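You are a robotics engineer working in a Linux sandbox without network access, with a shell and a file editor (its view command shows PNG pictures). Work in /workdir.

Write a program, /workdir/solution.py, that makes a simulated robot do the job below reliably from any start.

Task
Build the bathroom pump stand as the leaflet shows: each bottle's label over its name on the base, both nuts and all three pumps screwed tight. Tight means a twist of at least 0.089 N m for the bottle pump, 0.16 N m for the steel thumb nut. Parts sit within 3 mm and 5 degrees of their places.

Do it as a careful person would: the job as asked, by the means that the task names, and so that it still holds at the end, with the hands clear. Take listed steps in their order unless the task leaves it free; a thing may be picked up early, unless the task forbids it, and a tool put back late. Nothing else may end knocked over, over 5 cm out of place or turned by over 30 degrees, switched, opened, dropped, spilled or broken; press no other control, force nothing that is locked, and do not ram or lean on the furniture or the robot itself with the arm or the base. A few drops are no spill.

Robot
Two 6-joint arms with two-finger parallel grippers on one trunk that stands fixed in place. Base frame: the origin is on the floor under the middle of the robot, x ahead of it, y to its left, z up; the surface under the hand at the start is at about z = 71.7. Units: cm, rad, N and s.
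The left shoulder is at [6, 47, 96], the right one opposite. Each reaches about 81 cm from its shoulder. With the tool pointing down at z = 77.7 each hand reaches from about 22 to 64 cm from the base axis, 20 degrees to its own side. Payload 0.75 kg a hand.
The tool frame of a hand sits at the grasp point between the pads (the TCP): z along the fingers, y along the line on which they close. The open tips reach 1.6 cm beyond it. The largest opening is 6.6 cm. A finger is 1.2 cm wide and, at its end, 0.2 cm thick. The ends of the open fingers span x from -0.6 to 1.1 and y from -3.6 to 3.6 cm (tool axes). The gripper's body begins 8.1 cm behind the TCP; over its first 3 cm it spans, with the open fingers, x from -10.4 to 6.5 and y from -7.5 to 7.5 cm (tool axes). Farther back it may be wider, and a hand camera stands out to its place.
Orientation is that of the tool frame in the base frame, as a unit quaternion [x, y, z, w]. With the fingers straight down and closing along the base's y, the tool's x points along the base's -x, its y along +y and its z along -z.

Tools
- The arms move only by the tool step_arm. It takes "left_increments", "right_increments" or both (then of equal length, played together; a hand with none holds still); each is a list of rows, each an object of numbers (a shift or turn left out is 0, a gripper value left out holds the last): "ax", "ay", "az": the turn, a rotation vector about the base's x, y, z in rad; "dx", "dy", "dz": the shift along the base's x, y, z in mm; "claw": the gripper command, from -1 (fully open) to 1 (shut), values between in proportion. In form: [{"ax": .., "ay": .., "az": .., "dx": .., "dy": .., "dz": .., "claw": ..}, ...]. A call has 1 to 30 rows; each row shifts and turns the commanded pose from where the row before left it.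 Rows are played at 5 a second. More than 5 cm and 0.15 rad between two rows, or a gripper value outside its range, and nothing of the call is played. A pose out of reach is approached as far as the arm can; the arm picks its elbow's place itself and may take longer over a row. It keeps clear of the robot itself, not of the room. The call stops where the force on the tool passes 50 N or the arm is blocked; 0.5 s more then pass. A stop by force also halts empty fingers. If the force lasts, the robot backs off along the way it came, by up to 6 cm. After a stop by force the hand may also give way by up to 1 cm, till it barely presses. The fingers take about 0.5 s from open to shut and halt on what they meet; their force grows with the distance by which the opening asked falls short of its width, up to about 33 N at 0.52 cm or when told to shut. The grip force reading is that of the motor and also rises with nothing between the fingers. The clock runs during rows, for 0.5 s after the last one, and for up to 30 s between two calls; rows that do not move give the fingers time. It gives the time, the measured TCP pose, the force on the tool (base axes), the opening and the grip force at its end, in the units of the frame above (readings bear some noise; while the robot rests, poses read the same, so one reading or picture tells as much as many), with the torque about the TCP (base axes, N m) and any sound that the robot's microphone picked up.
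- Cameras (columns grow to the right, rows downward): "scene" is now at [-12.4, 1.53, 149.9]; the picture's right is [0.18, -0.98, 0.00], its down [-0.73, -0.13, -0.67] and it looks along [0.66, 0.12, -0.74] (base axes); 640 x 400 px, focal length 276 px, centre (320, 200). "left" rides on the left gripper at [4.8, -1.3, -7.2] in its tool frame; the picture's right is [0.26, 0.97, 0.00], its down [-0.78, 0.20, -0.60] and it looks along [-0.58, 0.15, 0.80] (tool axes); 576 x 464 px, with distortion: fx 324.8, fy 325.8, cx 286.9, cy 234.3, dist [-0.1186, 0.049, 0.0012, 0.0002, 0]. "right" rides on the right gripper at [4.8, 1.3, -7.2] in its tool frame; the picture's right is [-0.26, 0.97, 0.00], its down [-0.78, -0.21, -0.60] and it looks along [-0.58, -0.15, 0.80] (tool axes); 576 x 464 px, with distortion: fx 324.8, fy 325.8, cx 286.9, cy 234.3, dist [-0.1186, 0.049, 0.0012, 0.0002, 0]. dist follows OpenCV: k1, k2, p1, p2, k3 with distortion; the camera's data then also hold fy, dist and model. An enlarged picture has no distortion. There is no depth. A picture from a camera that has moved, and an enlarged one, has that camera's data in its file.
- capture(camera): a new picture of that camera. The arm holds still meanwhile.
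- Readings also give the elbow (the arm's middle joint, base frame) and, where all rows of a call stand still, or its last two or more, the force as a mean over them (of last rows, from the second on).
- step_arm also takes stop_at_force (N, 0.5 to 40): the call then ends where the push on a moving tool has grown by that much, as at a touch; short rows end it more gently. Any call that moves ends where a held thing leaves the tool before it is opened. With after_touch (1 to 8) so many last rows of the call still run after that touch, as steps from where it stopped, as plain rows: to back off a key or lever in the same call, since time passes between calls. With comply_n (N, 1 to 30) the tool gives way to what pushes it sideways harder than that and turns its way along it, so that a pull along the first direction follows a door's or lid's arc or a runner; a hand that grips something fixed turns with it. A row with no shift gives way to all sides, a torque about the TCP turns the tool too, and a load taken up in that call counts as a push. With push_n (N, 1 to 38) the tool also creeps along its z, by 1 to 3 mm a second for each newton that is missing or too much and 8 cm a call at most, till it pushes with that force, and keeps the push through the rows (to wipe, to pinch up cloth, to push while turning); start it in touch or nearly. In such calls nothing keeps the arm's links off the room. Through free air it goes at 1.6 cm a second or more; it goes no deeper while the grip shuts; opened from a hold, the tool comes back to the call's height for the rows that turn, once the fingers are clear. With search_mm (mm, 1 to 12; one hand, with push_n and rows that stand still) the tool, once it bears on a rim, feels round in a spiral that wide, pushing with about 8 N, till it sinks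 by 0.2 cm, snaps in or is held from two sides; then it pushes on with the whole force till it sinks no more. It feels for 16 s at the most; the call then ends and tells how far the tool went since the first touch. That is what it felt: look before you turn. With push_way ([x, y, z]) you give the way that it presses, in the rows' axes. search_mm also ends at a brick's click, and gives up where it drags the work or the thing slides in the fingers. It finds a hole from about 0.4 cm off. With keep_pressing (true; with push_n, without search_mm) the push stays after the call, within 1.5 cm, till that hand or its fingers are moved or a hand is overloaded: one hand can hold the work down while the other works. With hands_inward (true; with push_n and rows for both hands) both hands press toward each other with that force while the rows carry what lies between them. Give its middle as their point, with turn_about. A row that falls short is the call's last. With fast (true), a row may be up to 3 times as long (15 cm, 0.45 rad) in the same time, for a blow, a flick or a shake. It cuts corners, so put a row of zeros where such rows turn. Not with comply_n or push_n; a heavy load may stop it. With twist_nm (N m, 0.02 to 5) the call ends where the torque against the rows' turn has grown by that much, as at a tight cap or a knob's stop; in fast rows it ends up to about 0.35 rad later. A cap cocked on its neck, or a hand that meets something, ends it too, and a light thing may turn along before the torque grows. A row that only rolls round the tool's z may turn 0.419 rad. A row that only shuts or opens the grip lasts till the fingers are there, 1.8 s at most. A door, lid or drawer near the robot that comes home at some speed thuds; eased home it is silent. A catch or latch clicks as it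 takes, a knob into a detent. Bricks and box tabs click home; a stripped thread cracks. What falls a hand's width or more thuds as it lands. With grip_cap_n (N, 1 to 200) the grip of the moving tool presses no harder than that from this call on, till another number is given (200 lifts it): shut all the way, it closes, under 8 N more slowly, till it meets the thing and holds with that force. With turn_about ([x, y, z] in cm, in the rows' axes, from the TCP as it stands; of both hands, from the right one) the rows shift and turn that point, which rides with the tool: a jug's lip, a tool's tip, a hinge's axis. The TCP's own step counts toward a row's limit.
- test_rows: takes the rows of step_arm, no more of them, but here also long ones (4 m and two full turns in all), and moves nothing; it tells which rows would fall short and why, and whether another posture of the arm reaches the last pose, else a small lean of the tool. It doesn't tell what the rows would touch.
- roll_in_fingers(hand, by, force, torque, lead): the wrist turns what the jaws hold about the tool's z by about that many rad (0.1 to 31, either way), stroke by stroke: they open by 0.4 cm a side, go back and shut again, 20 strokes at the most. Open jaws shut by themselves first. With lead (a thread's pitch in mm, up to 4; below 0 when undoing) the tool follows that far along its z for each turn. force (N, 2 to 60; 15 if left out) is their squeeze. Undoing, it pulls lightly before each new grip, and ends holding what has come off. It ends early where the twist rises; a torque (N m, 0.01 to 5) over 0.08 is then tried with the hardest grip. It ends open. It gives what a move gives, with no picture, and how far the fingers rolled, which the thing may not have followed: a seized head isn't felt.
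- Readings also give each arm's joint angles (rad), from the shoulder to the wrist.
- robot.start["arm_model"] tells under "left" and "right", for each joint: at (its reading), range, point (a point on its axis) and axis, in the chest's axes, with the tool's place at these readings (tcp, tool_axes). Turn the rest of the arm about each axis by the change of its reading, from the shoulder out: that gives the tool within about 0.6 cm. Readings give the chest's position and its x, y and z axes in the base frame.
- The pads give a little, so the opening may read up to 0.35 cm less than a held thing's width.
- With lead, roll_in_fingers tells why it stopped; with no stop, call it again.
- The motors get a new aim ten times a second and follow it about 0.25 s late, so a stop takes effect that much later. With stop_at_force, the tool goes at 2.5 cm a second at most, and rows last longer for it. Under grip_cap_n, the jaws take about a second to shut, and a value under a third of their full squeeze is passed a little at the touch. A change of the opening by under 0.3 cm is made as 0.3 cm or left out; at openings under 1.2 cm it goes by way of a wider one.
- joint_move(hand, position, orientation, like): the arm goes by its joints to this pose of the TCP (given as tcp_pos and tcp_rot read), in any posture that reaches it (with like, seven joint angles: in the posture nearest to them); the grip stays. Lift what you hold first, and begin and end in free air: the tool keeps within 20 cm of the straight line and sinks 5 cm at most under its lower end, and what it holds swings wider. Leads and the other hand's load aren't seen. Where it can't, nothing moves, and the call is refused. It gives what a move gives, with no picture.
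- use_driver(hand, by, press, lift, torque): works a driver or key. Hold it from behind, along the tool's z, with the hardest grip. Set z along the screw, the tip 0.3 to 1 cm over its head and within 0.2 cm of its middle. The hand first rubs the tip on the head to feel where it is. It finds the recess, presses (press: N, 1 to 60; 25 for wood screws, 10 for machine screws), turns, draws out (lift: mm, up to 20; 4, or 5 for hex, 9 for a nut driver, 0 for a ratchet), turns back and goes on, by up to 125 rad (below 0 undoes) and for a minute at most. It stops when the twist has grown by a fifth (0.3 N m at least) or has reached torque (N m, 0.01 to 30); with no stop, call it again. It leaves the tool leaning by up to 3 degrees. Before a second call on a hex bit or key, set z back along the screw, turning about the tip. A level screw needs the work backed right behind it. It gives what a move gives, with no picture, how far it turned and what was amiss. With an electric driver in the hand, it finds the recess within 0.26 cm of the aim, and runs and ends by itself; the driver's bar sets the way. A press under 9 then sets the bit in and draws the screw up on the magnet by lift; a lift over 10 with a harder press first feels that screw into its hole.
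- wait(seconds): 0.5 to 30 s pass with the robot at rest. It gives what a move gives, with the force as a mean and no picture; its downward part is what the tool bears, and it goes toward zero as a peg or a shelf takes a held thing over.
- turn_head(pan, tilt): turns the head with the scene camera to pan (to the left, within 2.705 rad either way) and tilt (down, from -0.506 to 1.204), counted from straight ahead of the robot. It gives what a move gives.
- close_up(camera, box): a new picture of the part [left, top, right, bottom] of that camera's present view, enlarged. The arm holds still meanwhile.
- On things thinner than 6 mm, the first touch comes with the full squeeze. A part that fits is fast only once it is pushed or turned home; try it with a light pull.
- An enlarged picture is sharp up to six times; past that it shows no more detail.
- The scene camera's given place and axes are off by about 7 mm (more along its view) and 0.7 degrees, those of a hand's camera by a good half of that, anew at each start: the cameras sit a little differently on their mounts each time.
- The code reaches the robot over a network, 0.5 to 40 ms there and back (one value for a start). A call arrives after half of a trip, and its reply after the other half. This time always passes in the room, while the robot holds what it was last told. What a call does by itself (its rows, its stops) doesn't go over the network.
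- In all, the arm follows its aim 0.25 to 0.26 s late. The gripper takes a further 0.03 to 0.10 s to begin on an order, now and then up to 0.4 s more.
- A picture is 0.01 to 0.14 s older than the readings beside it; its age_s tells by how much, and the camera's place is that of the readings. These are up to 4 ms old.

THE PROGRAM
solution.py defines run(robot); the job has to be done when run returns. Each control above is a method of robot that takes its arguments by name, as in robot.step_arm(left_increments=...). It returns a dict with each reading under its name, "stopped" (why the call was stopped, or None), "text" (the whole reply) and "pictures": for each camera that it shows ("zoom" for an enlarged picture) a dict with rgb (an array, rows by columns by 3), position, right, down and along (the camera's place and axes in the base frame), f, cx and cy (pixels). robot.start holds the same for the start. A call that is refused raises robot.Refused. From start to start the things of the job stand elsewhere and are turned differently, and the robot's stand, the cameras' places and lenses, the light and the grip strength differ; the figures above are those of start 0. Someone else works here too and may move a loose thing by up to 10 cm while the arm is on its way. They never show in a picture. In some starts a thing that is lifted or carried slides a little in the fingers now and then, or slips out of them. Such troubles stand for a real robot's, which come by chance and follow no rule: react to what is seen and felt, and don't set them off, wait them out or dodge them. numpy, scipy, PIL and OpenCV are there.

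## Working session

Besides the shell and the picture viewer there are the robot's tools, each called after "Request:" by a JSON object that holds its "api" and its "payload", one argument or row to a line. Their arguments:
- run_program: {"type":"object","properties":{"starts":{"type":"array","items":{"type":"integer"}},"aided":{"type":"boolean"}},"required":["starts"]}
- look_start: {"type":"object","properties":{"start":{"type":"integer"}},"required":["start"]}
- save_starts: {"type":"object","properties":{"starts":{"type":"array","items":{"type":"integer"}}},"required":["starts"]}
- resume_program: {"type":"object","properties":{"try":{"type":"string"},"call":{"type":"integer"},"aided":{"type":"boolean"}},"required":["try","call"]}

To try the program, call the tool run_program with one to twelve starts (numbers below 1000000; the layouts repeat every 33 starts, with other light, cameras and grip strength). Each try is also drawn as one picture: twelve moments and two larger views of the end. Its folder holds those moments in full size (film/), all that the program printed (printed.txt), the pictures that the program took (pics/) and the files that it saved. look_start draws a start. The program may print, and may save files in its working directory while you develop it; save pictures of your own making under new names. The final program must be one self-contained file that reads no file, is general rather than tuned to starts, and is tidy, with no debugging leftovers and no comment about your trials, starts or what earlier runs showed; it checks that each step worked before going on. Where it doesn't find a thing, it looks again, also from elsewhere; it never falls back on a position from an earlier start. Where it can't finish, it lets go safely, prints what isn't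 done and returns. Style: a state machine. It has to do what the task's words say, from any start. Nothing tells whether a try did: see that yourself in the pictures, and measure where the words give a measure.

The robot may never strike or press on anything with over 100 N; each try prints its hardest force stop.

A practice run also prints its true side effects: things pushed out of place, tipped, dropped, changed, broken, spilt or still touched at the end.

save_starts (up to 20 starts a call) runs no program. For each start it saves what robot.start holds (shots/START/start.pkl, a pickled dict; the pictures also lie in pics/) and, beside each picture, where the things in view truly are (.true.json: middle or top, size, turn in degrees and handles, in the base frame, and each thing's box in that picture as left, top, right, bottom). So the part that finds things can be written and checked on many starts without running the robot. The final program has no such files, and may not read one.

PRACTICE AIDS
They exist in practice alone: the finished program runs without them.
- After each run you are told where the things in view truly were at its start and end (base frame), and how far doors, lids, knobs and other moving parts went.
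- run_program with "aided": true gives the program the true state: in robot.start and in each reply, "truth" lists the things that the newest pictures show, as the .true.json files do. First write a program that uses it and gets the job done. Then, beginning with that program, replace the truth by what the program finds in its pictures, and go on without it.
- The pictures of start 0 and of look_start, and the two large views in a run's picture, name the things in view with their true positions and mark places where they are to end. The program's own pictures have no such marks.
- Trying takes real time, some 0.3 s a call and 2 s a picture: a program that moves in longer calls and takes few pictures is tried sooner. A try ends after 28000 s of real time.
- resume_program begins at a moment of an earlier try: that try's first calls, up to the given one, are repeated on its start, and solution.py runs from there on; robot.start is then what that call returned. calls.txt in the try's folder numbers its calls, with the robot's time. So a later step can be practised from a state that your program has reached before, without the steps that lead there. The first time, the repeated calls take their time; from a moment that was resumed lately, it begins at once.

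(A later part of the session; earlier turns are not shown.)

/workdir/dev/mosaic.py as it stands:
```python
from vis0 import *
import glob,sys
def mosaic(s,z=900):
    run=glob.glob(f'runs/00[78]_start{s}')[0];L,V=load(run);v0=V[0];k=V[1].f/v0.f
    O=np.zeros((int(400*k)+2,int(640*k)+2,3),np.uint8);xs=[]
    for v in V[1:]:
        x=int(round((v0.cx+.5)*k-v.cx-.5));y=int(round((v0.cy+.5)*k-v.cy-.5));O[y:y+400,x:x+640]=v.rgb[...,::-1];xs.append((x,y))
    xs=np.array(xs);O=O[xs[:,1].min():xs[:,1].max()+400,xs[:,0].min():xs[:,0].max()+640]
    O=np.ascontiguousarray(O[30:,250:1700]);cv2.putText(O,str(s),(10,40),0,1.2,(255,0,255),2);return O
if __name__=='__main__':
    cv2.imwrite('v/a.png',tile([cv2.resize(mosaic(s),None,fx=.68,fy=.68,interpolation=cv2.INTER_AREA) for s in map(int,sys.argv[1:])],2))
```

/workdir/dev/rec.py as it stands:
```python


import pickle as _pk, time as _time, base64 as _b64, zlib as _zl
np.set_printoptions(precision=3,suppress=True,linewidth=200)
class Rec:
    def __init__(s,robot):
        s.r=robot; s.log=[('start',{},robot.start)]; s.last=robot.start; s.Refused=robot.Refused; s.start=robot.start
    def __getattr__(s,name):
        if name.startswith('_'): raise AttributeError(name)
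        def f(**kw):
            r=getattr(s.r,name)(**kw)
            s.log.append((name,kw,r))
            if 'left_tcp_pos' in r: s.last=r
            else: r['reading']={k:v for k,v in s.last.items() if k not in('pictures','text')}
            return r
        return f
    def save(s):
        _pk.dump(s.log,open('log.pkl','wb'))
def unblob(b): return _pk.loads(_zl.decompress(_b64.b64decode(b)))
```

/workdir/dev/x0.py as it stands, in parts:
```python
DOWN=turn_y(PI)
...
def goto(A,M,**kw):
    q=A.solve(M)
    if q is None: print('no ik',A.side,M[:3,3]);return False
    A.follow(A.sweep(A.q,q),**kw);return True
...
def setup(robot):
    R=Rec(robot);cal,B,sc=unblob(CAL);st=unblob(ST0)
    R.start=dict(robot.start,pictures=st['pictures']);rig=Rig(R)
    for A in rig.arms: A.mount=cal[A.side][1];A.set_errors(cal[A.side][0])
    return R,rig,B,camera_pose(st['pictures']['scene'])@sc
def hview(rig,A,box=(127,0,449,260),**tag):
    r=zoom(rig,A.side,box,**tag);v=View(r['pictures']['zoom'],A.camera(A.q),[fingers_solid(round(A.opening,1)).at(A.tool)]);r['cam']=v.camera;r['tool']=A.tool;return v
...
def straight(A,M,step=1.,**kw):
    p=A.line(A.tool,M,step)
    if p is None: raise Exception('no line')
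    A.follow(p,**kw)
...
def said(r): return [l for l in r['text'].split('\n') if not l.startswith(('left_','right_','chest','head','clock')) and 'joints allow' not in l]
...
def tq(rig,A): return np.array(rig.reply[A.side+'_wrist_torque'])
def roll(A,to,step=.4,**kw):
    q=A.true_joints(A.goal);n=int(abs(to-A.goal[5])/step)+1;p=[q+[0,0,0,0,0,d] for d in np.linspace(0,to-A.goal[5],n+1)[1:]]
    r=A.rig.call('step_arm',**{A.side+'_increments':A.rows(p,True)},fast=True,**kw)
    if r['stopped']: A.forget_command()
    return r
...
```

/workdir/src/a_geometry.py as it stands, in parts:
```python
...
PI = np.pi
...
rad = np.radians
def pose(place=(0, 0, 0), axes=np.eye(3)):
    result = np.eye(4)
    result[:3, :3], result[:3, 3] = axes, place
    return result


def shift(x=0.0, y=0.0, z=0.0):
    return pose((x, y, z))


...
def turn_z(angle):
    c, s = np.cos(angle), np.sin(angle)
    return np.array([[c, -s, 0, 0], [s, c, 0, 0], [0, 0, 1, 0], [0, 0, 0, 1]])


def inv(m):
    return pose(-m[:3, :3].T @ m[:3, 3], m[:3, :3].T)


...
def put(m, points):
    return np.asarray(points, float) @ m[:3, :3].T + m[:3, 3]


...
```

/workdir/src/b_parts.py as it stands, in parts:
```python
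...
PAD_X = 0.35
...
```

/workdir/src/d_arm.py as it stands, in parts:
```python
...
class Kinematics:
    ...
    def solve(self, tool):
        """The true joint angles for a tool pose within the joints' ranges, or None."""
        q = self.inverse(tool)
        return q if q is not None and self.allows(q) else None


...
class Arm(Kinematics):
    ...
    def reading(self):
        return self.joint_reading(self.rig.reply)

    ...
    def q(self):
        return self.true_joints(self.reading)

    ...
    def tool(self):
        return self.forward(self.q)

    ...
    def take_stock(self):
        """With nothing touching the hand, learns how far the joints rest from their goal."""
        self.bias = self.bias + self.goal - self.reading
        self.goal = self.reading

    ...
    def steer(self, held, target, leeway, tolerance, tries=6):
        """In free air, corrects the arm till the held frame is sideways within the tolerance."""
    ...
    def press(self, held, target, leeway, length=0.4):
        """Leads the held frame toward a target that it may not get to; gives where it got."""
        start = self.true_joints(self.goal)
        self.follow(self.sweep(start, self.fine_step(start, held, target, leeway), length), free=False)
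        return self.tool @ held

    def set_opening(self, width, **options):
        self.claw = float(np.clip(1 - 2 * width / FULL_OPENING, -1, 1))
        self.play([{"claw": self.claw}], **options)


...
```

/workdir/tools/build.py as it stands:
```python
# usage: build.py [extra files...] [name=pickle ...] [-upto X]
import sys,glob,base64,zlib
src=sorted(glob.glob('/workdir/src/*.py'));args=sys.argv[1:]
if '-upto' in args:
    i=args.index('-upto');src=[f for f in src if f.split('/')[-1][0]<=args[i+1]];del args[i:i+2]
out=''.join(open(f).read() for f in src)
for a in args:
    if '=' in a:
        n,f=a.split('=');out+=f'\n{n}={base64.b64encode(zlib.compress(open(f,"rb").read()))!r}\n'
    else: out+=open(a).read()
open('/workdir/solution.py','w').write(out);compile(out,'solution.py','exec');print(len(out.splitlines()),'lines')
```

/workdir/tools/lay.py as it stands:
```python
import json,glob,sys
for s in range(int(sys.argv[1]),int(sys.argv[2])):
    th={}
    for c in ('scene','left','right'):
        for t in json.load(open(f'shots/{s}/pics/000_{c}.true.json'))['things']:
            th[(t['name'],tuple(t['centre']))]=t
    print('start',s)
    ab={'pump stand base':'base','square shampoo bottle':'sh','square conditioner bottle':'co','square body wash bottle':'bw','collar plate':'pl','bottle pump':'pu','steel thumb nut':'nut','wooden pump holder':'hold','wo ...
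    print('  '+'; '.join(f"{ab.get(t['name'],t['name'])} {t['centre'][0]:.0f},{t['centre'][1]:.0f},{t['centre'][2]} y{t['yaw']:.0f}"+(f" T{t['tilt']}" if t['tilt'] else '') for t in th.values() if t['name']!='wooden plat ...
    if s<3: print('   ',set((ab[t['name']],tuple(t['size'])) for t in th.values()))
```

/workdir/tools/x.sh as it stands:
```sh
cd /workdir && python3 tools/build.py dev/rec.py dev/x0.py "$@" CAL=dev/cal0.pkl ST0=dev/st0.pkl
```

```bash
cd /workdir
python3 tools/lay.py 0 19; cd dev; cd ..; PYTHONPATH=$PYTHONPATH:dev python3 dev/mosaic.py 0 1 2 3 4 5
```

```text
start 0
  base 30,7,78.6 y-84; sh 28,34,78.4 y-80; co 38,40,78.4 y166; bw 48,54,78.4 y44; pl 46,12,73.5 y-69; pu 58,-26,74.0 y-126 T90; pu 56,-12,73.1 y-173 T90; pu 35,-14,73.1 y141 T90; nut 47,-41,72.4 y93; nut 30,-32,72.4 y-94; hold 50,-18,77.1 y-82; leaf 69,18,84.9 y-85
    {('leaf', (42.0, 19.3, 26.5)), ('pu', (3.0, 4.4, 14.2)), ('hold', (22.4, 9.0, 10.8)), ('pl', (25.6, 4.8, 0.5)), ('nut', (2.4, 2.4, 1.4)), ('bw', (4.6, 4.6, 13.4)), ('rest', (19.2, 6.4, 1.6)), ('co', (4.6, 4.6, 13.4)), ('sh', (4.6, 4.6, 13.4)), ('base', (25.6, 6.8, 13.8))}
start 1
  base 28,16,77.9 y90; sh 50,47,77.7 y113; co 38,15,77.7 y85; bw 33,36,77.7 y-136; pl 47,3,72.9 y-85; pu 29,-20,72.9 y95 T98; pu 33,-1,72.3 y37 T90; pu 24,-7,72.3 y-175 T90; nut 53,-13,71.7 y59; nut 30,-21,71.7 y-4; hold 52,-28,76.4 y-89; leaf 66,13,84.3 y-88
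    {('leaf', (42.0, 19.3, 26.5)), ('pu', (3.0, 4.4, 14.2)), ('hold', (22.4, 9.0, 10.8)), ('pl', (25.6, 4.8, 0.5)), ('nut', (2.4, 2.4, 1.4)), ('bw', (4.6, 4.6, 13.4)), ('rest', (19.2, 6.4, 1.6)), ('co', (4.6, 4.6, 13.4)), ('sh', (4.6, 4.6, 13.4)), ('base', (25.6, 6.8, 13.8))}
start 2
  base 35,0,78.6 y-76; sh 57,28,78.4 y-92; co 34,20,78.4 y-53; bw 45,19,78.4 y-22; pl 55,-3,73.6 y-81; pu 39,-18,73.2 y-19 T90; pu 31,-42,73.2 y30 T90; pu 49,-52,73.2 y-50 T90; nut 52,-20,72.4 y55; nut 29,-55,72.4 y-160; hold 44,-42,82.9 y75 T90; leaf 73,-15,85.0 y-109
    {('leaf', (42.0, 19.3, 26.5)), ('pu', (3.0, 4.4, 14.2)), ('hold', (22.4, 9.0, 10.8)), ('pl', (25.6, 4.8, 0.5)), ('nut', (2.4, 2.4, 1.4)), ('bw', (4.6, 4.6, 13.4)), ('rest', (19.2, 6.4, 1.6)), ('co', (4.6, 4.6, 13.4)), ('sh', (4.6, 4.6, 13.4)), ('base', (25.6, 6.8, 13.8))}
start 3
  base 34,17,79.4 y-70; sh 72,28,79.1 y80; co 56,22,79.1 y-113; bw 46,44,79.1 y170; pl 52,4,74.3 y-97; pu 42,-13,73.7 y136 T90; pu 35,-27,73.7 y83 T90; pu 35,-17,73.7 y143 T90; nut 33,-18,73.1 y45; nut 39,-43,73.1 y39; hold 48,-28,77.8 y-97; leaf 70,-5,85.7 y-88
start 4
  base 34,8,78.5 y72; sh 43,28,78.2 y125; co 51,39,78.2 y150; bw 34,37,78.2 y-92; pl 54,10,73.4 y-76; pu 40,4,73.0 y137 T90; pu 57,-7,73.1 y74 T91; pu 38,-3,73.0 y64 T90; nut 52,-44,72.2 y97; nut 51,-7,72.2 y141; hold 61,-21,76.9 y-76
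start 5
  base 27,-4,79.5 y-86; sh 44,43,79.3 y11; co 39,14,79.3 y34; bw 41,22,79.3 y8; pl 53,3,74.4 y-69; pu 38,-12,73.9 y68 T90; pu 33,-38,73.9 y3 T90; pu 33,-31,74.1 y50 T90; nut 56,-47,73.3 y109; nut 58,-14,73.3 y-55; hold 50,-30,78.0 y-88; leaf 72,-8,85.9 y-87
start 6
  base 41,-4,79.4 y-87; sh 29,12,79.1 y56; co 26,23,79.1 y-148; bw 30,33,79.1 y99; pl 55,8,74.3 y-90; pu 47,-28,73.6 y135 T84; pu 51,-47,73.7 y170 T90; pu 43,-43,73.7 y116 T90; nut 60,-13,73.1 y75; nut 41,-38,73.1 y-99; hold 57,-33,77.8 y-84; leaf 76,13,85.7 y-83
start 7
  base 39,9,78.8 y106; sh 58,48,78.6 y130; co 35,28,78.6 y65; bw 44,29,78.6 y31; pl 58,9,73.8 y-90; pu 68,-22,73.4 y145 T90; pu 42,-22,73.4 y60 T90; pu 50,-32,73.2 y-87 T90; nut 50,-1,72.6 y-82; nut 32,-16,72.6 y-101; leaf 80,16,85.2 y-81
start 8
  base 44,19,79.8 y-105; sh 72,33,79.5 y91; co 58,56,79.5 y-135; bw 58,32,79.5 y47; pl 53,-3,74.7 y-96; pu 31,-4,74.1 y79 T90; pu 52,-50,74.1 y-33 T90; pu 58,-18,74.3 y-45 T90; nut 57,-14,73.5 y-94; nut 26,-1,73.5 y-178; hold 48,-34,78.2 y-96; leaf 73,-5,86.1 y-96
start 9
  base 38,7,78.2 y-79; sh 57,27,78.0 y-91; co 36,29,78.0 y21; bw 51,56,78.0 y169; pl 58,5,73.2 y-92; pu 58,-32,72.8 y28 T90; pu 43,-20,72.8 y39 T90; pu 47,-29,72.8 y-86 T90; nut 27,-34,72.0 y63; nut 30,-11,72.0 y60; hold 52,-28,76.7 y-95
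start 10
  base 32,15,78.1 y77; sh 60,6,77.8 y73; co 52,44,77.8 y12; bw 57,32,77.8 y20; pl 47,8,73.0 y-68; pu 34,-12,72.6 y-166 T90; pu 32,-37,72.6 y56 T90; nut 44,-21,71.8 y4; nut 37,-24,71.8 y34; hold 54,-31,76.5 y-95
start 11
  base 33,-3,79.9 y129; sh 25,19,79.7 y-178; co 37,46,79.7 y-69; bw 24,26,79.7 y29; pl 49,4,74.8 y-65; pu 45,-39,74.2 y-127 T90; pu 70,-34,74.2 y-42 T90; pu 50,-13,74.0 y-82 T87; nut 45,-17,73.7 y-36; nut 40,-27,73.7 y-48; leaf 67,19,86.2 y-76; hold 60,-28,78.4 y-96
start 12
  base 37,5,78.6 y-96; sh 53,40,78.4 y-52; co 24,25,78.4 y110; bw 39,33,78.4 y-154; pl 48,2,73.5 y-96; pu 34,-18,73.2 y105 T90; pu 33,-58,73.2 y142 T90; pu 29,-18,73.2 y-87 T90; nut 46,-28,72.4 y162; nut 36,-22,72.4 y114; leaf 63,-24,84.9 y-99; hold 28,-44,82.9 y91 T90
start 13
  base 32,4,79.3 y-92; sh 46,33,79.1 y-156; co 31,38,79.1 y-158; bw 33,30,79.1 y113; pl 44,4,74.2 y-80; pu 50,-18,74.7 y10 T90; pu 40,-18,73.9 y-94 T90; pu 42,-33,74.7 y168 T90; nut 23,1,73.1 y151; nut 31,-15,73.1 y55; hold 46,-22,77.8 y-80; leaf 65,2,85.7 y-74
start 14
  base 30,10,79.6 y95; sh 24,30,79.4 y-6; co 41,48,79.4 y86; bw 43,25,79.4 y-119; pl 43,5,74.5 y-68; pu 40,-25,74.0 y-143 T84; pu 37,-12,75.5 y-21 T100; pu 42,-18,75.0 y-175 T90; nut 37,-18,73.4 y152; nut 36,-6,73.4 y-22; hold 44,-23,78.1 y-97; leaf 69,7,85.9 y-87
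start 15
  base 25,19,78.1 y128; sh 35,64,77.9 y-173; co 37,50,73.5 y-50 T90; bw 46,31,74.9 y-149 T107; pl 41,30,73.0 y-59; pu 45,-13,73.5 y169 T90; pu 42,-27,72.6 y165 T89; pu 55,-25,72.6 y-45 T90; nut 47,11,71.9 y114; nut 59,12,71.9 y-106; leaf 62,33,84.4 y-59; hold 49,-12,76.6 y-78
start 16
  base 26,13,79.2 y-114; sh 23,62,79.0 y-80; co 34,36,79.0 y-70; bw 47,57,79.0 y-17; pl 50,18,74.1 y-81; pu 34,-23,73.8 y52 T90; pu 35,-12,73.8 y179 T90; nut 61,-22,73.0 y-140; nut 36,-40,73.0 y-71; hold 52,-17,77.7 y-78; leaf 70,19,85.6 y-82
start 17
  base 41,9,78.1 y-79; sh 49,28,77.9 y119; co 34,34,77.9 y29; bw 48,42,77.9 y167; pl 54,11,73.0 y-79; pu 39,-13,72.7 y1 T90; pu 58,-26,73.5 y-98 T90; pu 48,4,72.7 y163 T90; nut 28,5,71.9 y-24; nut 70,-30,71.9 y-113; hold 52,-25,76.6 y-74; leaf 69,18,84.5 y-80
start 18
  base 37,-9,78.2 y-101; sh 26,16,78.0 y-89; co 53,43,78.0 y126; bw 52,26,78.0 y104; pl 50,7,73.1 y-96; pu 62,-18,73.6 y-40 T90; pu 47,-42,72.5 y-152 T90; pu 69,-21,72.5 y59 T81; nut 37,-38,72.0 y-149; hold 60,-28,76.7 y-74; leaf 72,8,84.6 y-74
```

View /workdir/v/a.png

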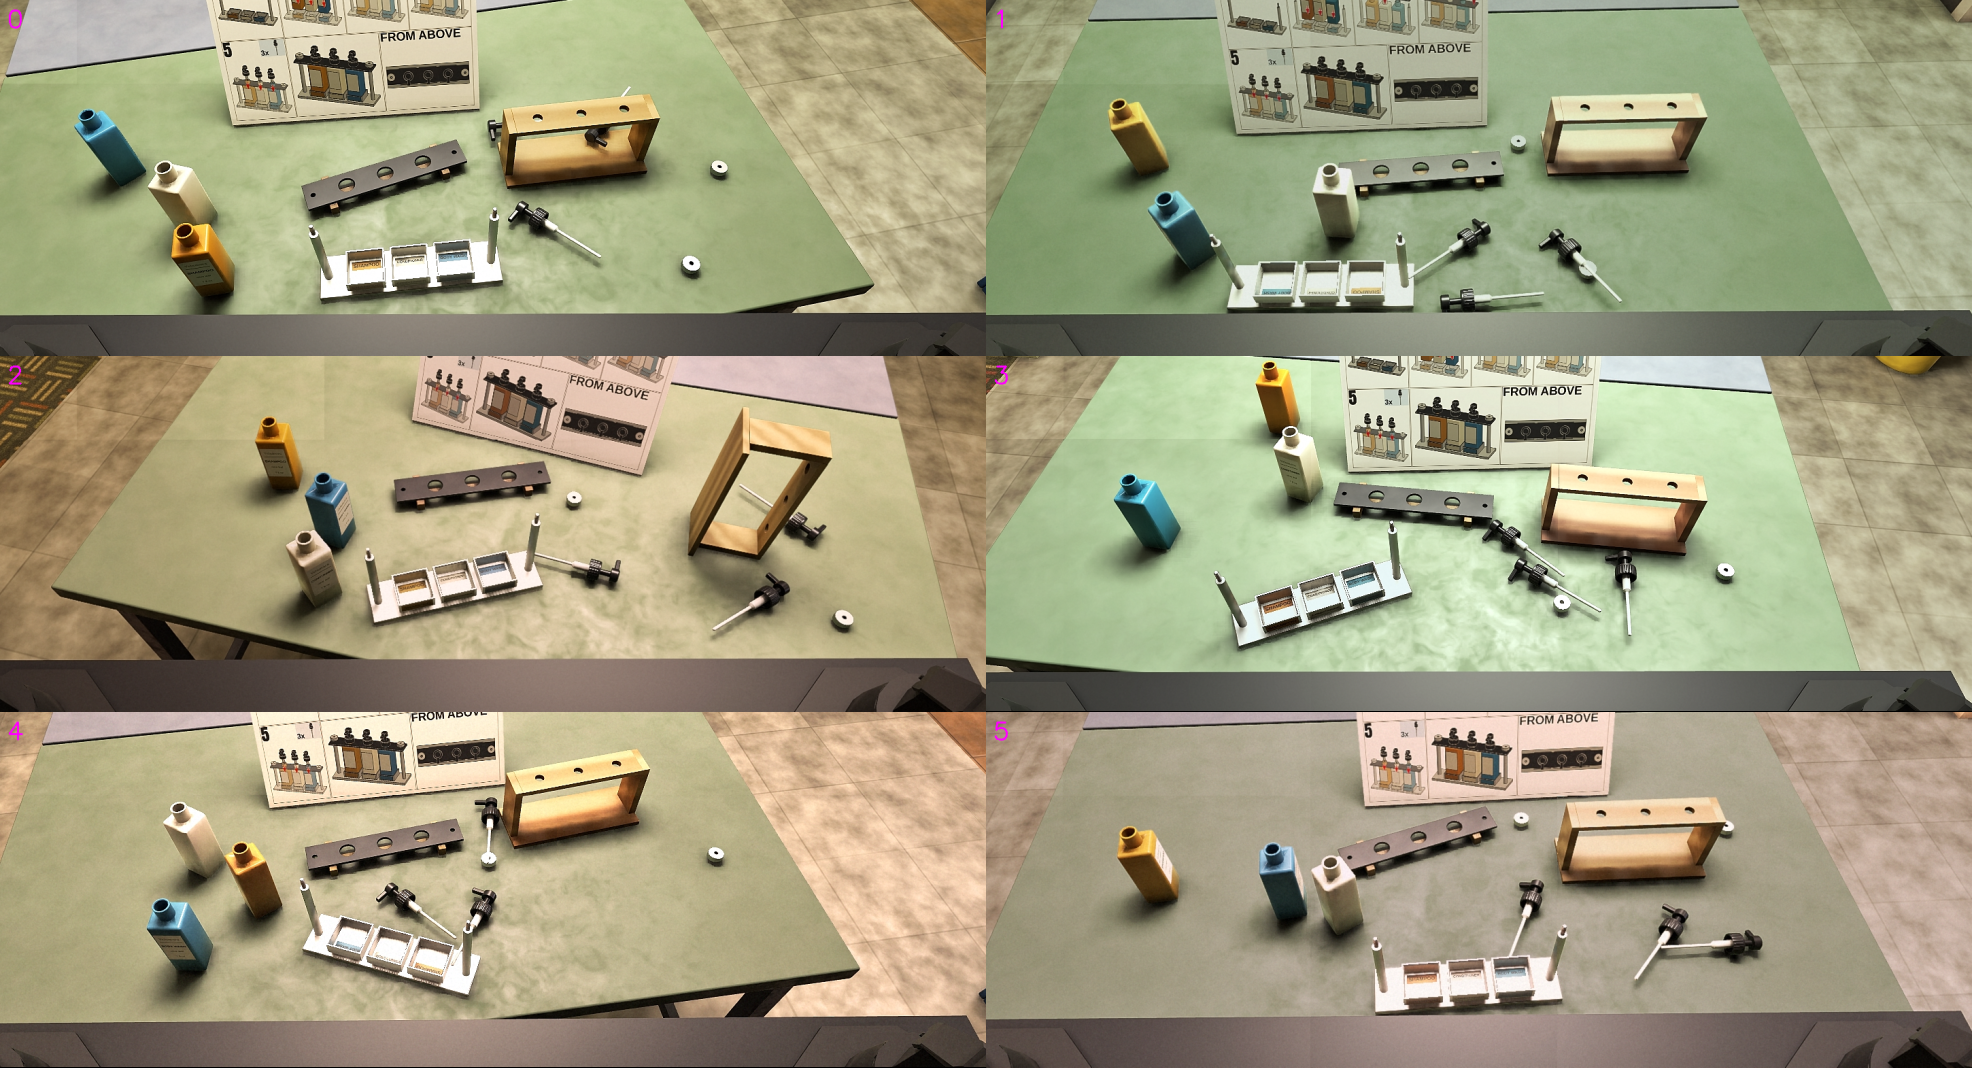

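```bash
cd /workdir && PYTHONPATH=$PYTHONPATH:dev python3 dev/mosaic.py 6 7 8 9 10 11 12 13 && cp v/a.png v/b.png && PYTHONPATH=$PYTHONPATH:dev python3 dev/mosaic.py 14 15 16 17 18 19
```

```text
(no output)
```

View /workdir/v/b.png

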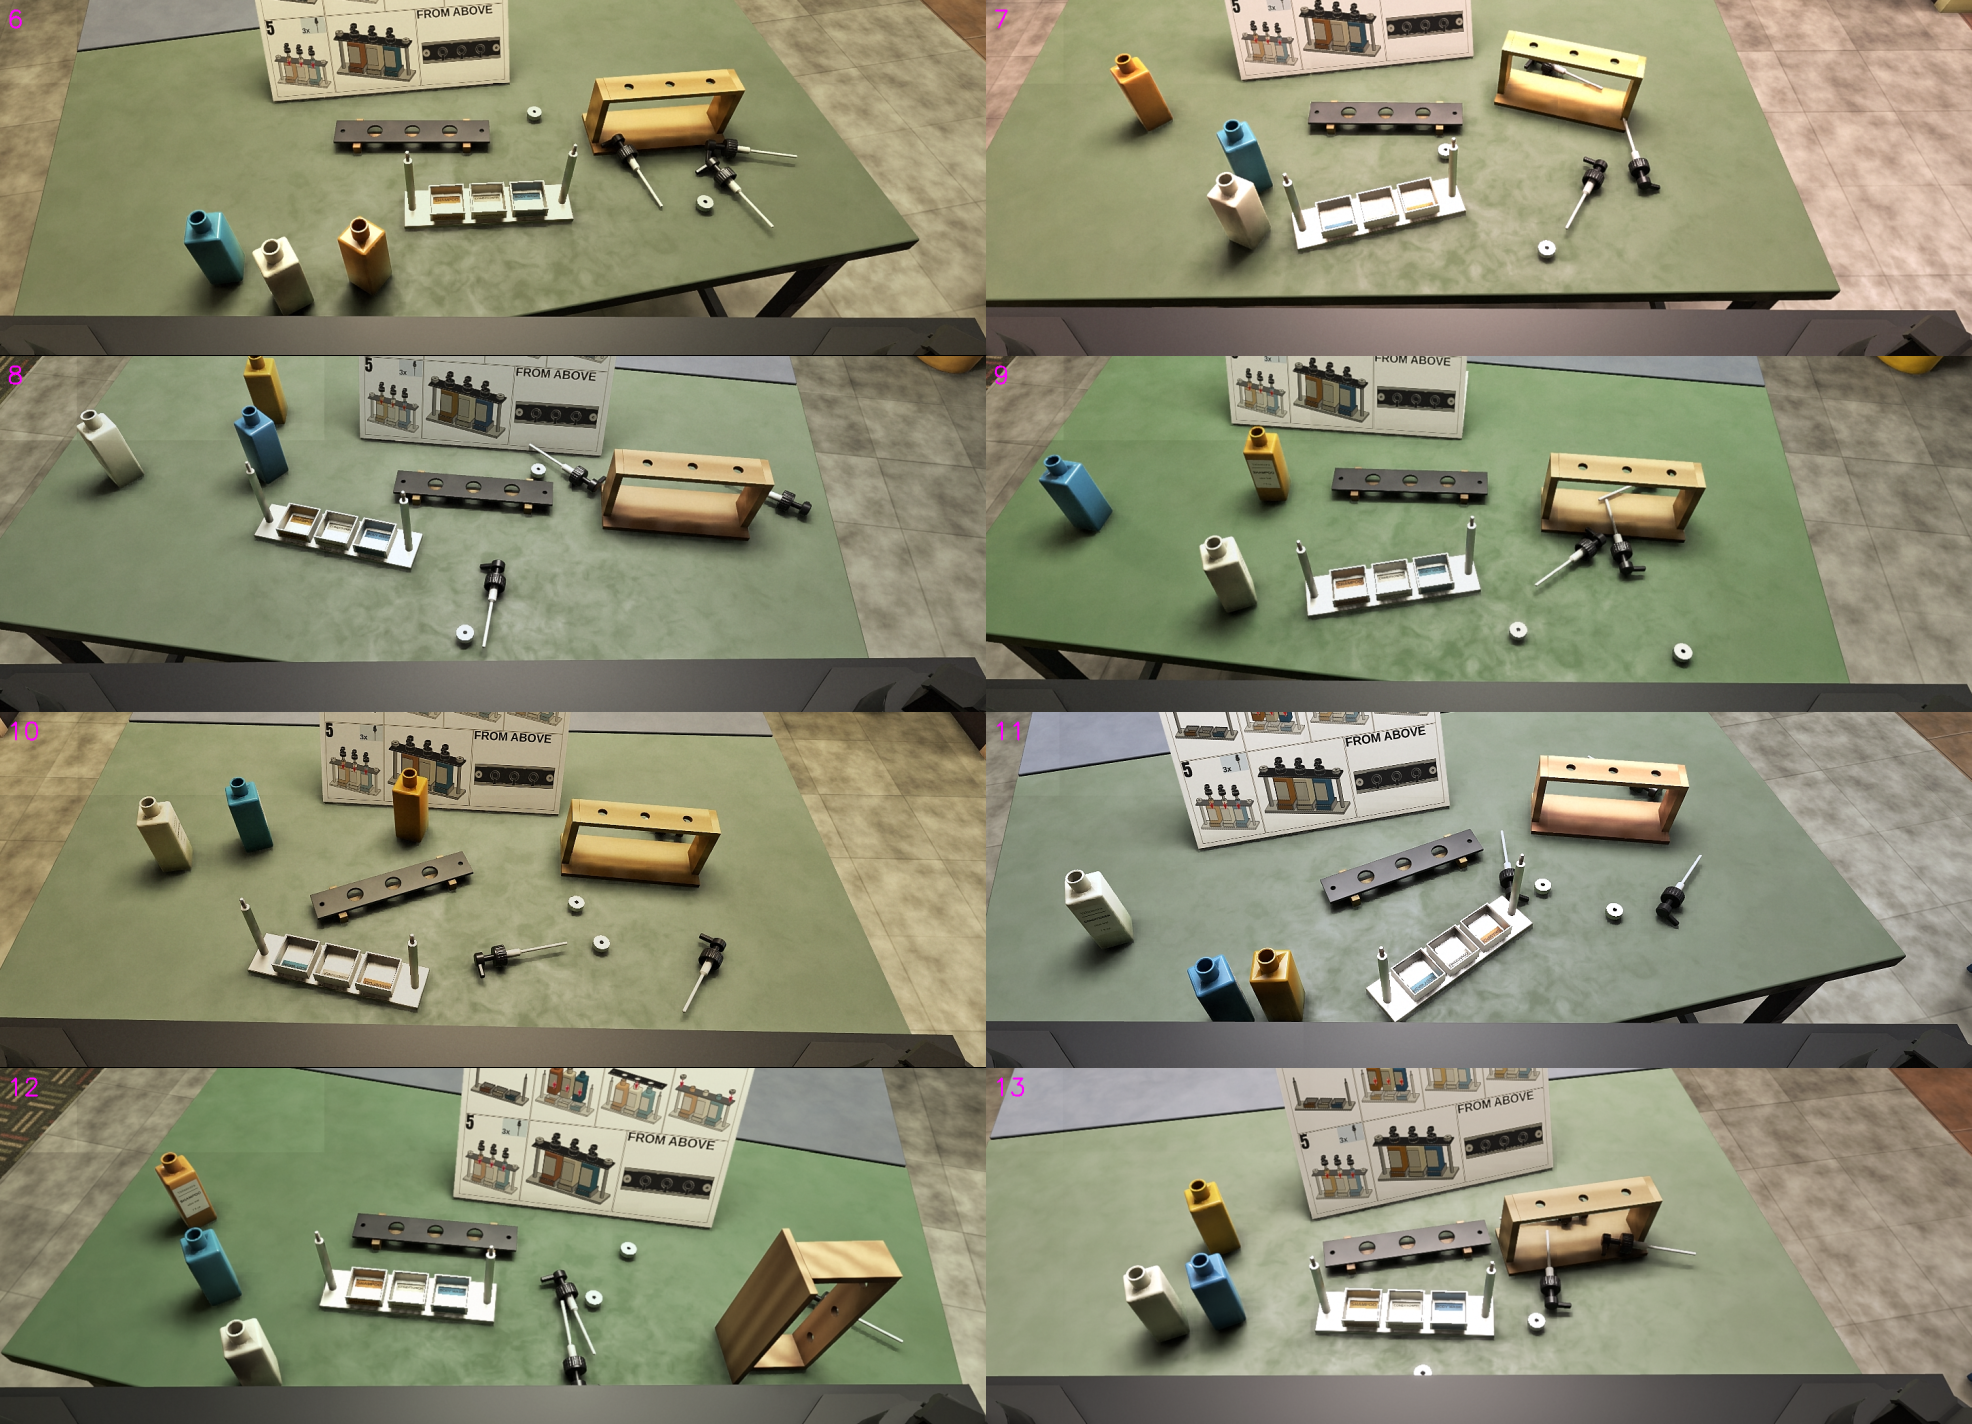

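View /workdir/v/a.png

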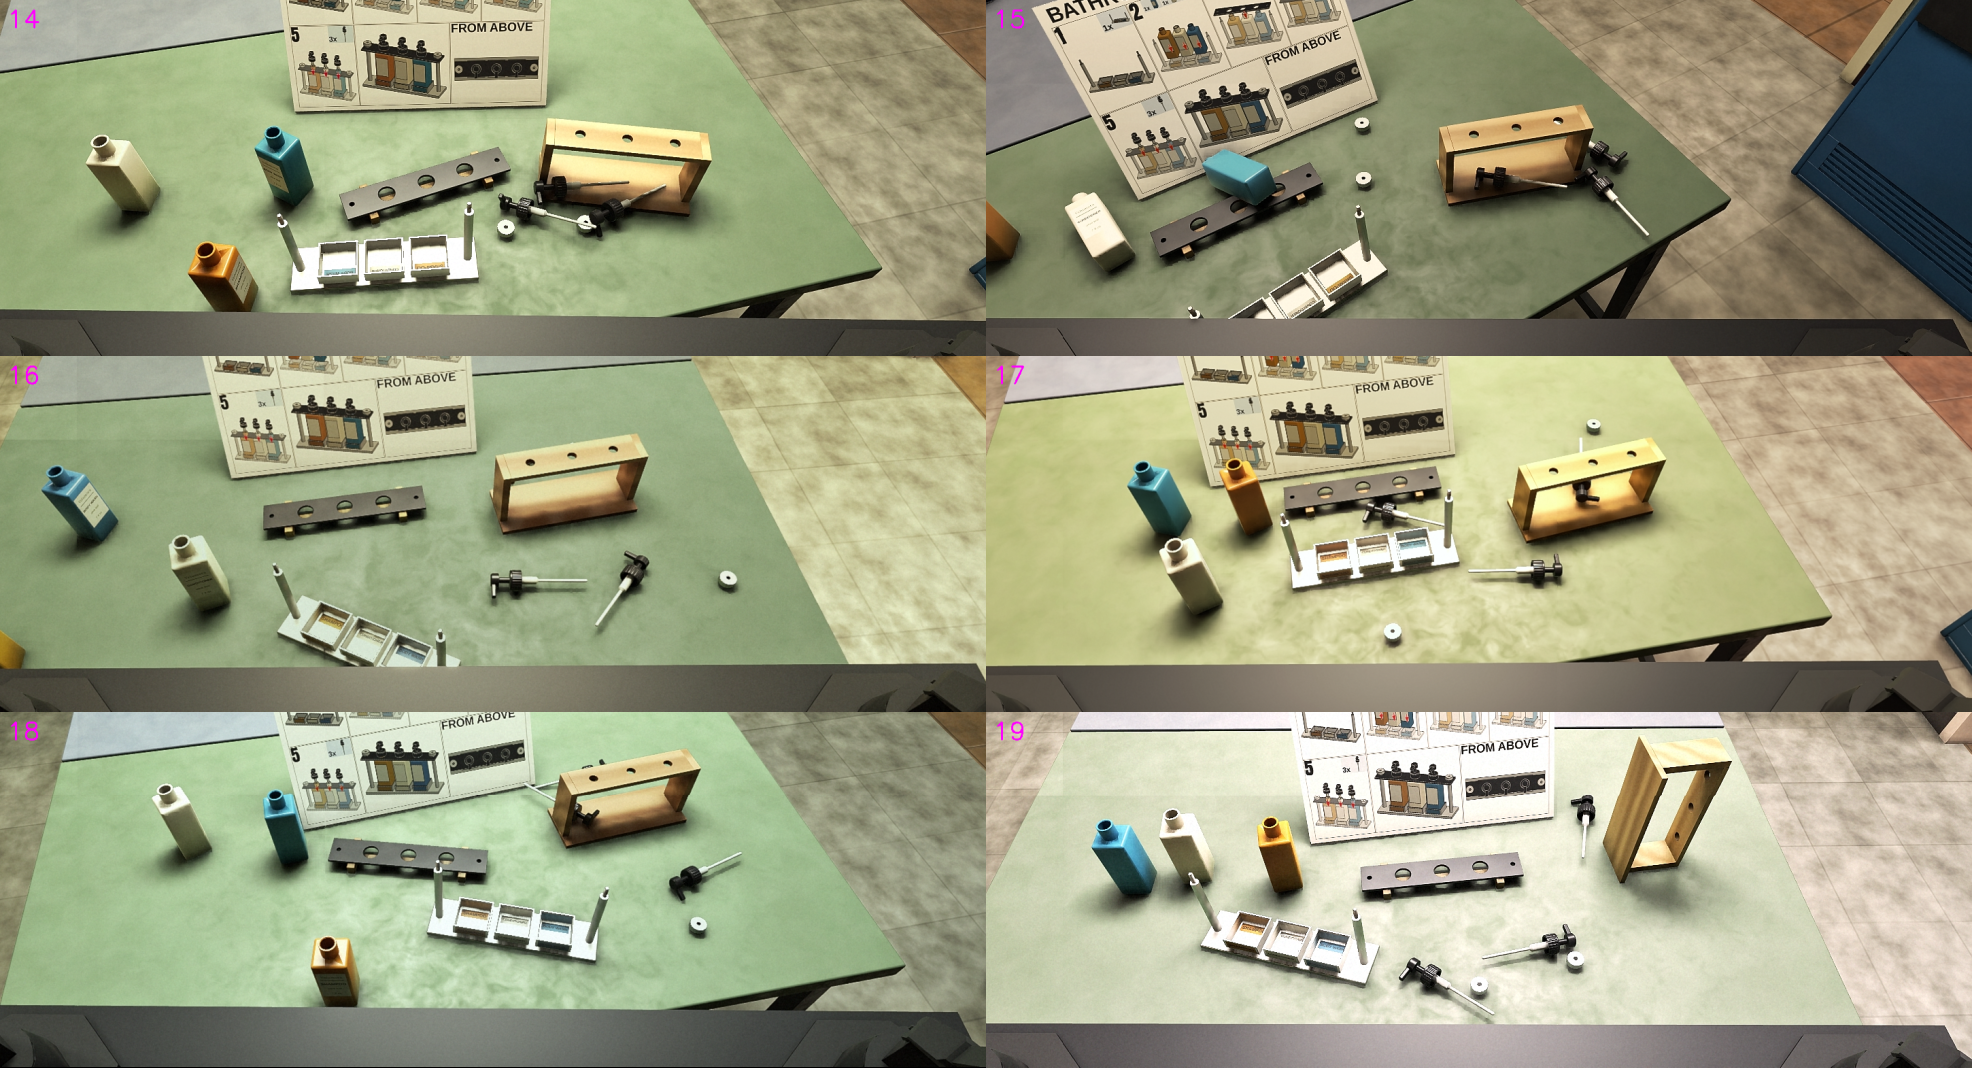

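```bash
cd /workdir && cat > dev/x6.py <<'E'
def run(robot):
    R,rig,B,sc=setup(robot);Lf,A=rig.arms;B=shift(-.05,-.1)@B
    try:
        D=B@shift(6.25,0,13.65)@turn_z(rad(14));H=shift(z=1.0)@DOWN
        straight(A,shift(z=4)@A.tool,2);A.set_opening(4.2)
        z=0;done=False;total=0
        for k in range(8):
            best=None
            for a in(PI/2,-PI/2):
                G=turn_z(a)@shift(z=2.4)@DOWN;q=A.solve(D@G)
                if q is not None and (best is None or (q[5]<best[0])==(k>0)): best=q[5],G
            G=best[1];H=inv(G)
            goto(A,shift(z=4)@D@G,fast=True)
            straight(A,shift(z=.3)@D@G,1);A.steer(H,D,LN,.08);A.set_opening(0,grip_cap_n=12);q0=A.q[5];out=[f'w{A.opening} g{rig.reply["right_grip_force"]}'];A.press(H,shift(z=-.3)@D,LN)
            if k==0:
                for j in range(5):
                    r=roll(A,A.goal[5]-.3,.3);out.append(f'{A.reading[5]:.2f}:{(inv(B)@A.tool@H)[2,3]:.2f}:{tq(rig,A)[2]:.2f}'+''.join(said(r)))
            while A.goal[5]<2.8:
                r=roll(A,min(2.85,A.goal[5]+(.9 if total<8 else .15)),.3);out.append(f'{A.reading[5]:.2f}:{(inv(B)@A.tool@H)[2,3]:.2f}:{tq(rig,A)[2]:.2f}'+''.join(said(r)))
                if tq(rig,A)[2]>.27: done=True;break
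            total+=A.q[5]-q0
            print(' '.join(out),len(R.log)-1,'total',total)
            if done: break
            D=pose(put(B,(6.25,0,(inv(B)@A.tool@H)[2,3])),(D@turn_z(q0-A.q[5]))[:3,:3])
            A.set_opening(4.2);A.take_stock();straight(A,shift(z=4)@A.tool,2)
        hview(rig,A,(150,100,430,325),what='held')
        for cap in(12,20,200):
            A.set_opening(0,grip_cap_n=cap);out=[f'cap{cap} g{rig.reply["right_grip_force"]} {tq(rig,A)[2]:.2f}']
            for j in range(5):
                r=roll(A,A.goal[5]+.04,.3);out.append(f'{A.reading[5]:.2f}:{tq(rig,A)[2]:.2f}'+''.join(said(r)))
            print(' '.join(out));hview(rig,A,(150,100,430,325),what='held')
        out=[]
        for j in range(10):
            r=roll(A,A.goal[5]-.03,.3);out.append(f'{A.reading[5]:.2f}:{tq(rig,A)[2]:.2f}'+''.join(said(r)))
        print(' '.join(out));hview(rig,A,(150,100,430,325),what='held')
    finally:
        R.save()
E
sh tools/x.sh dev/x6.py
```

```text
890 lines
```

Request:
{"api": "resume_program", "payload": {
  "try": "022_start0",
  "call": 251
}}

```text
start 0: the program ran to its end; ended at 405 s after 47 calls; force stops 0; side effects: pumps pump2 is still touched; picture: runs/024_start0/film.png
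truly, at the start (base frame, cm): pump stand base middle [29.8, 7.2, 78.6], turned -84.0 degrees; square shampoo bottle middle [28.3, 34.5, 78.4], turned -80.0 degrees; square conditioner bottle middle [38.4, 39.9, 78.4], turned 166.0 degrees; square body wash bottle middle [48.0, 53.6, 78.4], turned 44.0 degrees; collar plate middle [45.9, 11.8, 73.5], turned -69.0 degrees; bottle pump middle [57.9, -25.5, 74.0], turned -126.0 degrees; bottle pump middle [56.2, -11.7, 73.1], turned -173.0 degrees; bottle pump middle [35.0, -13.7, 73.1], turned 141.0 degrees; steel thumb nut middle [47.4, -40.6, 72.4], turned 93.0 degrees; steel thumb nut middle [30.1, -32.4, 72.4], turned -94.0 degrees; wooden pump holder middle [50.1, -17.8, 77.1], turned -82.0 degrees; wooden plate rest middle [45.9, 11.8, 72.5], turned -69.0 degrees; pump stand leaflet middle [68.9, 18.4, 84.9], turned -85.0 degrees
truly, at the end (base frame, cm): pump stand base middle [28.0, 6.4, 78.6], turned -73.0 degrees; square shampoo bottle middle [26.2, 12.4, 79.2], turned -73.0 degrees; square conditioner bottle middle [27.9, 6.4, 79.2], turned -73.0 degrees; square body wash bottle middle [29.8, 0.6, 79.2], turned -73.0 degrees; collar plate middle [28.0, 6.4, 84.0], turned -73.0 degrees; bottle pump middle [57.9, -25.5, 74.0], turned -126.0 degrees; bottle pump middle [56.2, -11.7, 73.1], turned -173.0 degrees; bottle pump middle [29.8, 1.4, 82.6], turned -174.0 degrees; steel thumb nut middle [47.4, -40.6, 72.4], turned 93.0 degrees; steel thumb nut middle [31.3, -4.6, 85.0], turned 81.0 degrees; wooden plate rest middle [45.9, 11.8, 72.5], turned -69.0 degrees; wooden pump holder middle [50.1, -17.8, 77.1], turned -82.0 degrees; pump stand leaflet middle [68.9, 18.4, 84.9], turned -85.0 degrees
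w2.96 g10.0 0.49:13.62:-0.44 0.18:13.62:-0.32 -0.11:13.63:-0.75 -0.41:13.79:-0.77 -0.72:13.94:-0.32 0.17:13.74:0.11 1.08:13.71:0.32 14 total 0.2963127557877877
cap12 g12.4 0.25 1.11:0.26 1.15:0.31 1.19:0.30 1.23:0.31 1.27:0.31
cap20 g18.8 0.27 1.32:0.32 1.36:0.28 1.39:0.31 1.44:0.34 1.48:0.30
cap200 g32.1 0.31 1.52:0.33 1.56:0.34 1.60:0.28 1.64:0.31 1.69:0.26
1.66:0.02 1.63:-0.06 1.60:0.04 1.57:0.02 1.54:0.02 1.51:0.00 1.47:0.01 1.45:0.02 1.42:-0.08 1.39:-0.08
```

```bash
cd /workdir && sed -i 's/(q\[5\]<best\[0\])==(k>0)/q[5]<best[0]/; s/if k==0:/if 0:/' dev/x6.py && sh tools/x.sh dev/x6.py
```

```text
890 lines
```

Request:
{"api": "resume_program", "payload": {
  "try": "022_start0",
  "call": 251
}}

```text
start 0: the program crashed; ended at 418 s after 33 calls; force stops 1, the hardest at 50 N; side effects: pumps pump2 is still touched; picture: runs/025_start0/film.png
truly, at the start (base frame, cm): pump stand base middle [29.8, 7.2, 78.6], turned -84.0 degrees; square shampoo bottle middle [28.3, 34.5, 78.4], turned -80.0 degrees; square conditioner bottle middle [38.4, 39.9, 78.4], turned 166.0 degrees; square body wash bottle middle [48.0, 53.6, 78.4], turned 44.0 degrees; collar plate middle [45.9, 11.8, 73.5], turned -69.0 degrees; bottle pump middle [57.9, -25.5, 74.0], turned -126.0 degrees; bottle pump middle [56.2, -11.7, 73.1], turned -173.0 degrees; bottle pump middle [35.0, -13.7, 73.1], turned 141.0 degrees; steel thumb nut middle [47.4, -40.6, 72.4], turned 93.0 degrees; steel thumb nut middle [30.1, -32.4, 72.4], turned -94.0 degrees; wooden pump holder middle [50.1, -17.8, 77.1], turned -82.0 degrees; wooden plate rest middle [45.9, 11.8, 72.5], turned -69.0 degrees; pump stand leaflet middle [68.9, 18.4, 84.9], turned -85.0 degrees
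truly, at the end (base frame, cm): pump stand base middle [29.7, 7.1, 78.6], turned -84.0 degrees; square shampoo bottle middle [29.1, 13.3, 79.2], turned -84.0 degrees; square conditioner bottle middle [29.7, 7.2, 79.2], turned -84.0 degrees; square body wash bottle middle [30.4, 1.1, 79.2], turned -84.0 degrees; collar plate middle [29.7, 7.2, 84.0], turned -84.0 degrees; bottle pump middle [57.9, -25.5, 74.0], turned -126.0 degrees; bottle pump middle [56.2, -11.7, 73.1], turned -173.0 degrees; bottle pump middle [29.7, 1.3, 82.3], turned -102.0 degrees; steel thumb nut middle [47.4, -40.6, 72.4], turned 93.0 degrees; steel thumb nut middle [30.9, -4.3, 84.9], turned 71.0 degrees; wooden plate rest middle [45.9, 11.8, 72.5], turned -69.0 degrees; wooden pump holder middle [50.1, -17.8, 77.1], turned -82.0 degrees; pump stand leaflet middle [68.9, 18.4, 84.9], turned -85.0 degrees
w2.96 g9.9 -1.48:13.47:0.19 -0.59:13.38:0.15 0.30:13.30:0.18 1.21:13.25:0.15 2.13:13.19:0.11 2.85:13.18:0.08 14 total 5.219987777014724
w3.0 g9.7 0.60:13.11:0.15 1.52:13.04:0.11 2.43:13.00:0.14 2.87:12.98:0.11 27 total 8.38230655046388
Traceback (most recent call last):
  File "solution.py", line 863, in run
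    straight(A,shift(z=.3)@D@G,1);A.steer(H,D,LN,.08);A.set_opening(0,grip_cap_n=12);q0=A.q[5];out=[f'w{A.opening} g{rig.reply["right_grip_force"]}'];A.press(H,shift(z=-.3)@D,LN)
                                  ~~~~~~~^^^^^^^^^^^^
  File "solution.py", line 693, in steer
    self.follow([self.q + step])
    ~~~~~~~~~~~^^^^^^^^^^^^^^^^^
  File "solution.py", line 645, in follow
    self.play(self.rows(path, fast) + [{"dx": 0.0}] * rest, **options)
    ~~~~~~~~~^^^^^^^^^^^^^^^^^^^^^^^^^^^^^^^^^^^^^^^^^^^^^^^^^^^^^^^^^
  File "solution.py", line 640, in play
    raise Bumped(reply["stopped"] or "out of reach")
<run_path>.Bumped: stopped in row 2 (right hand): the force on the tool passed its limit at 50 N (the readings are from after the stop); the commanded pose is now the measured one
```

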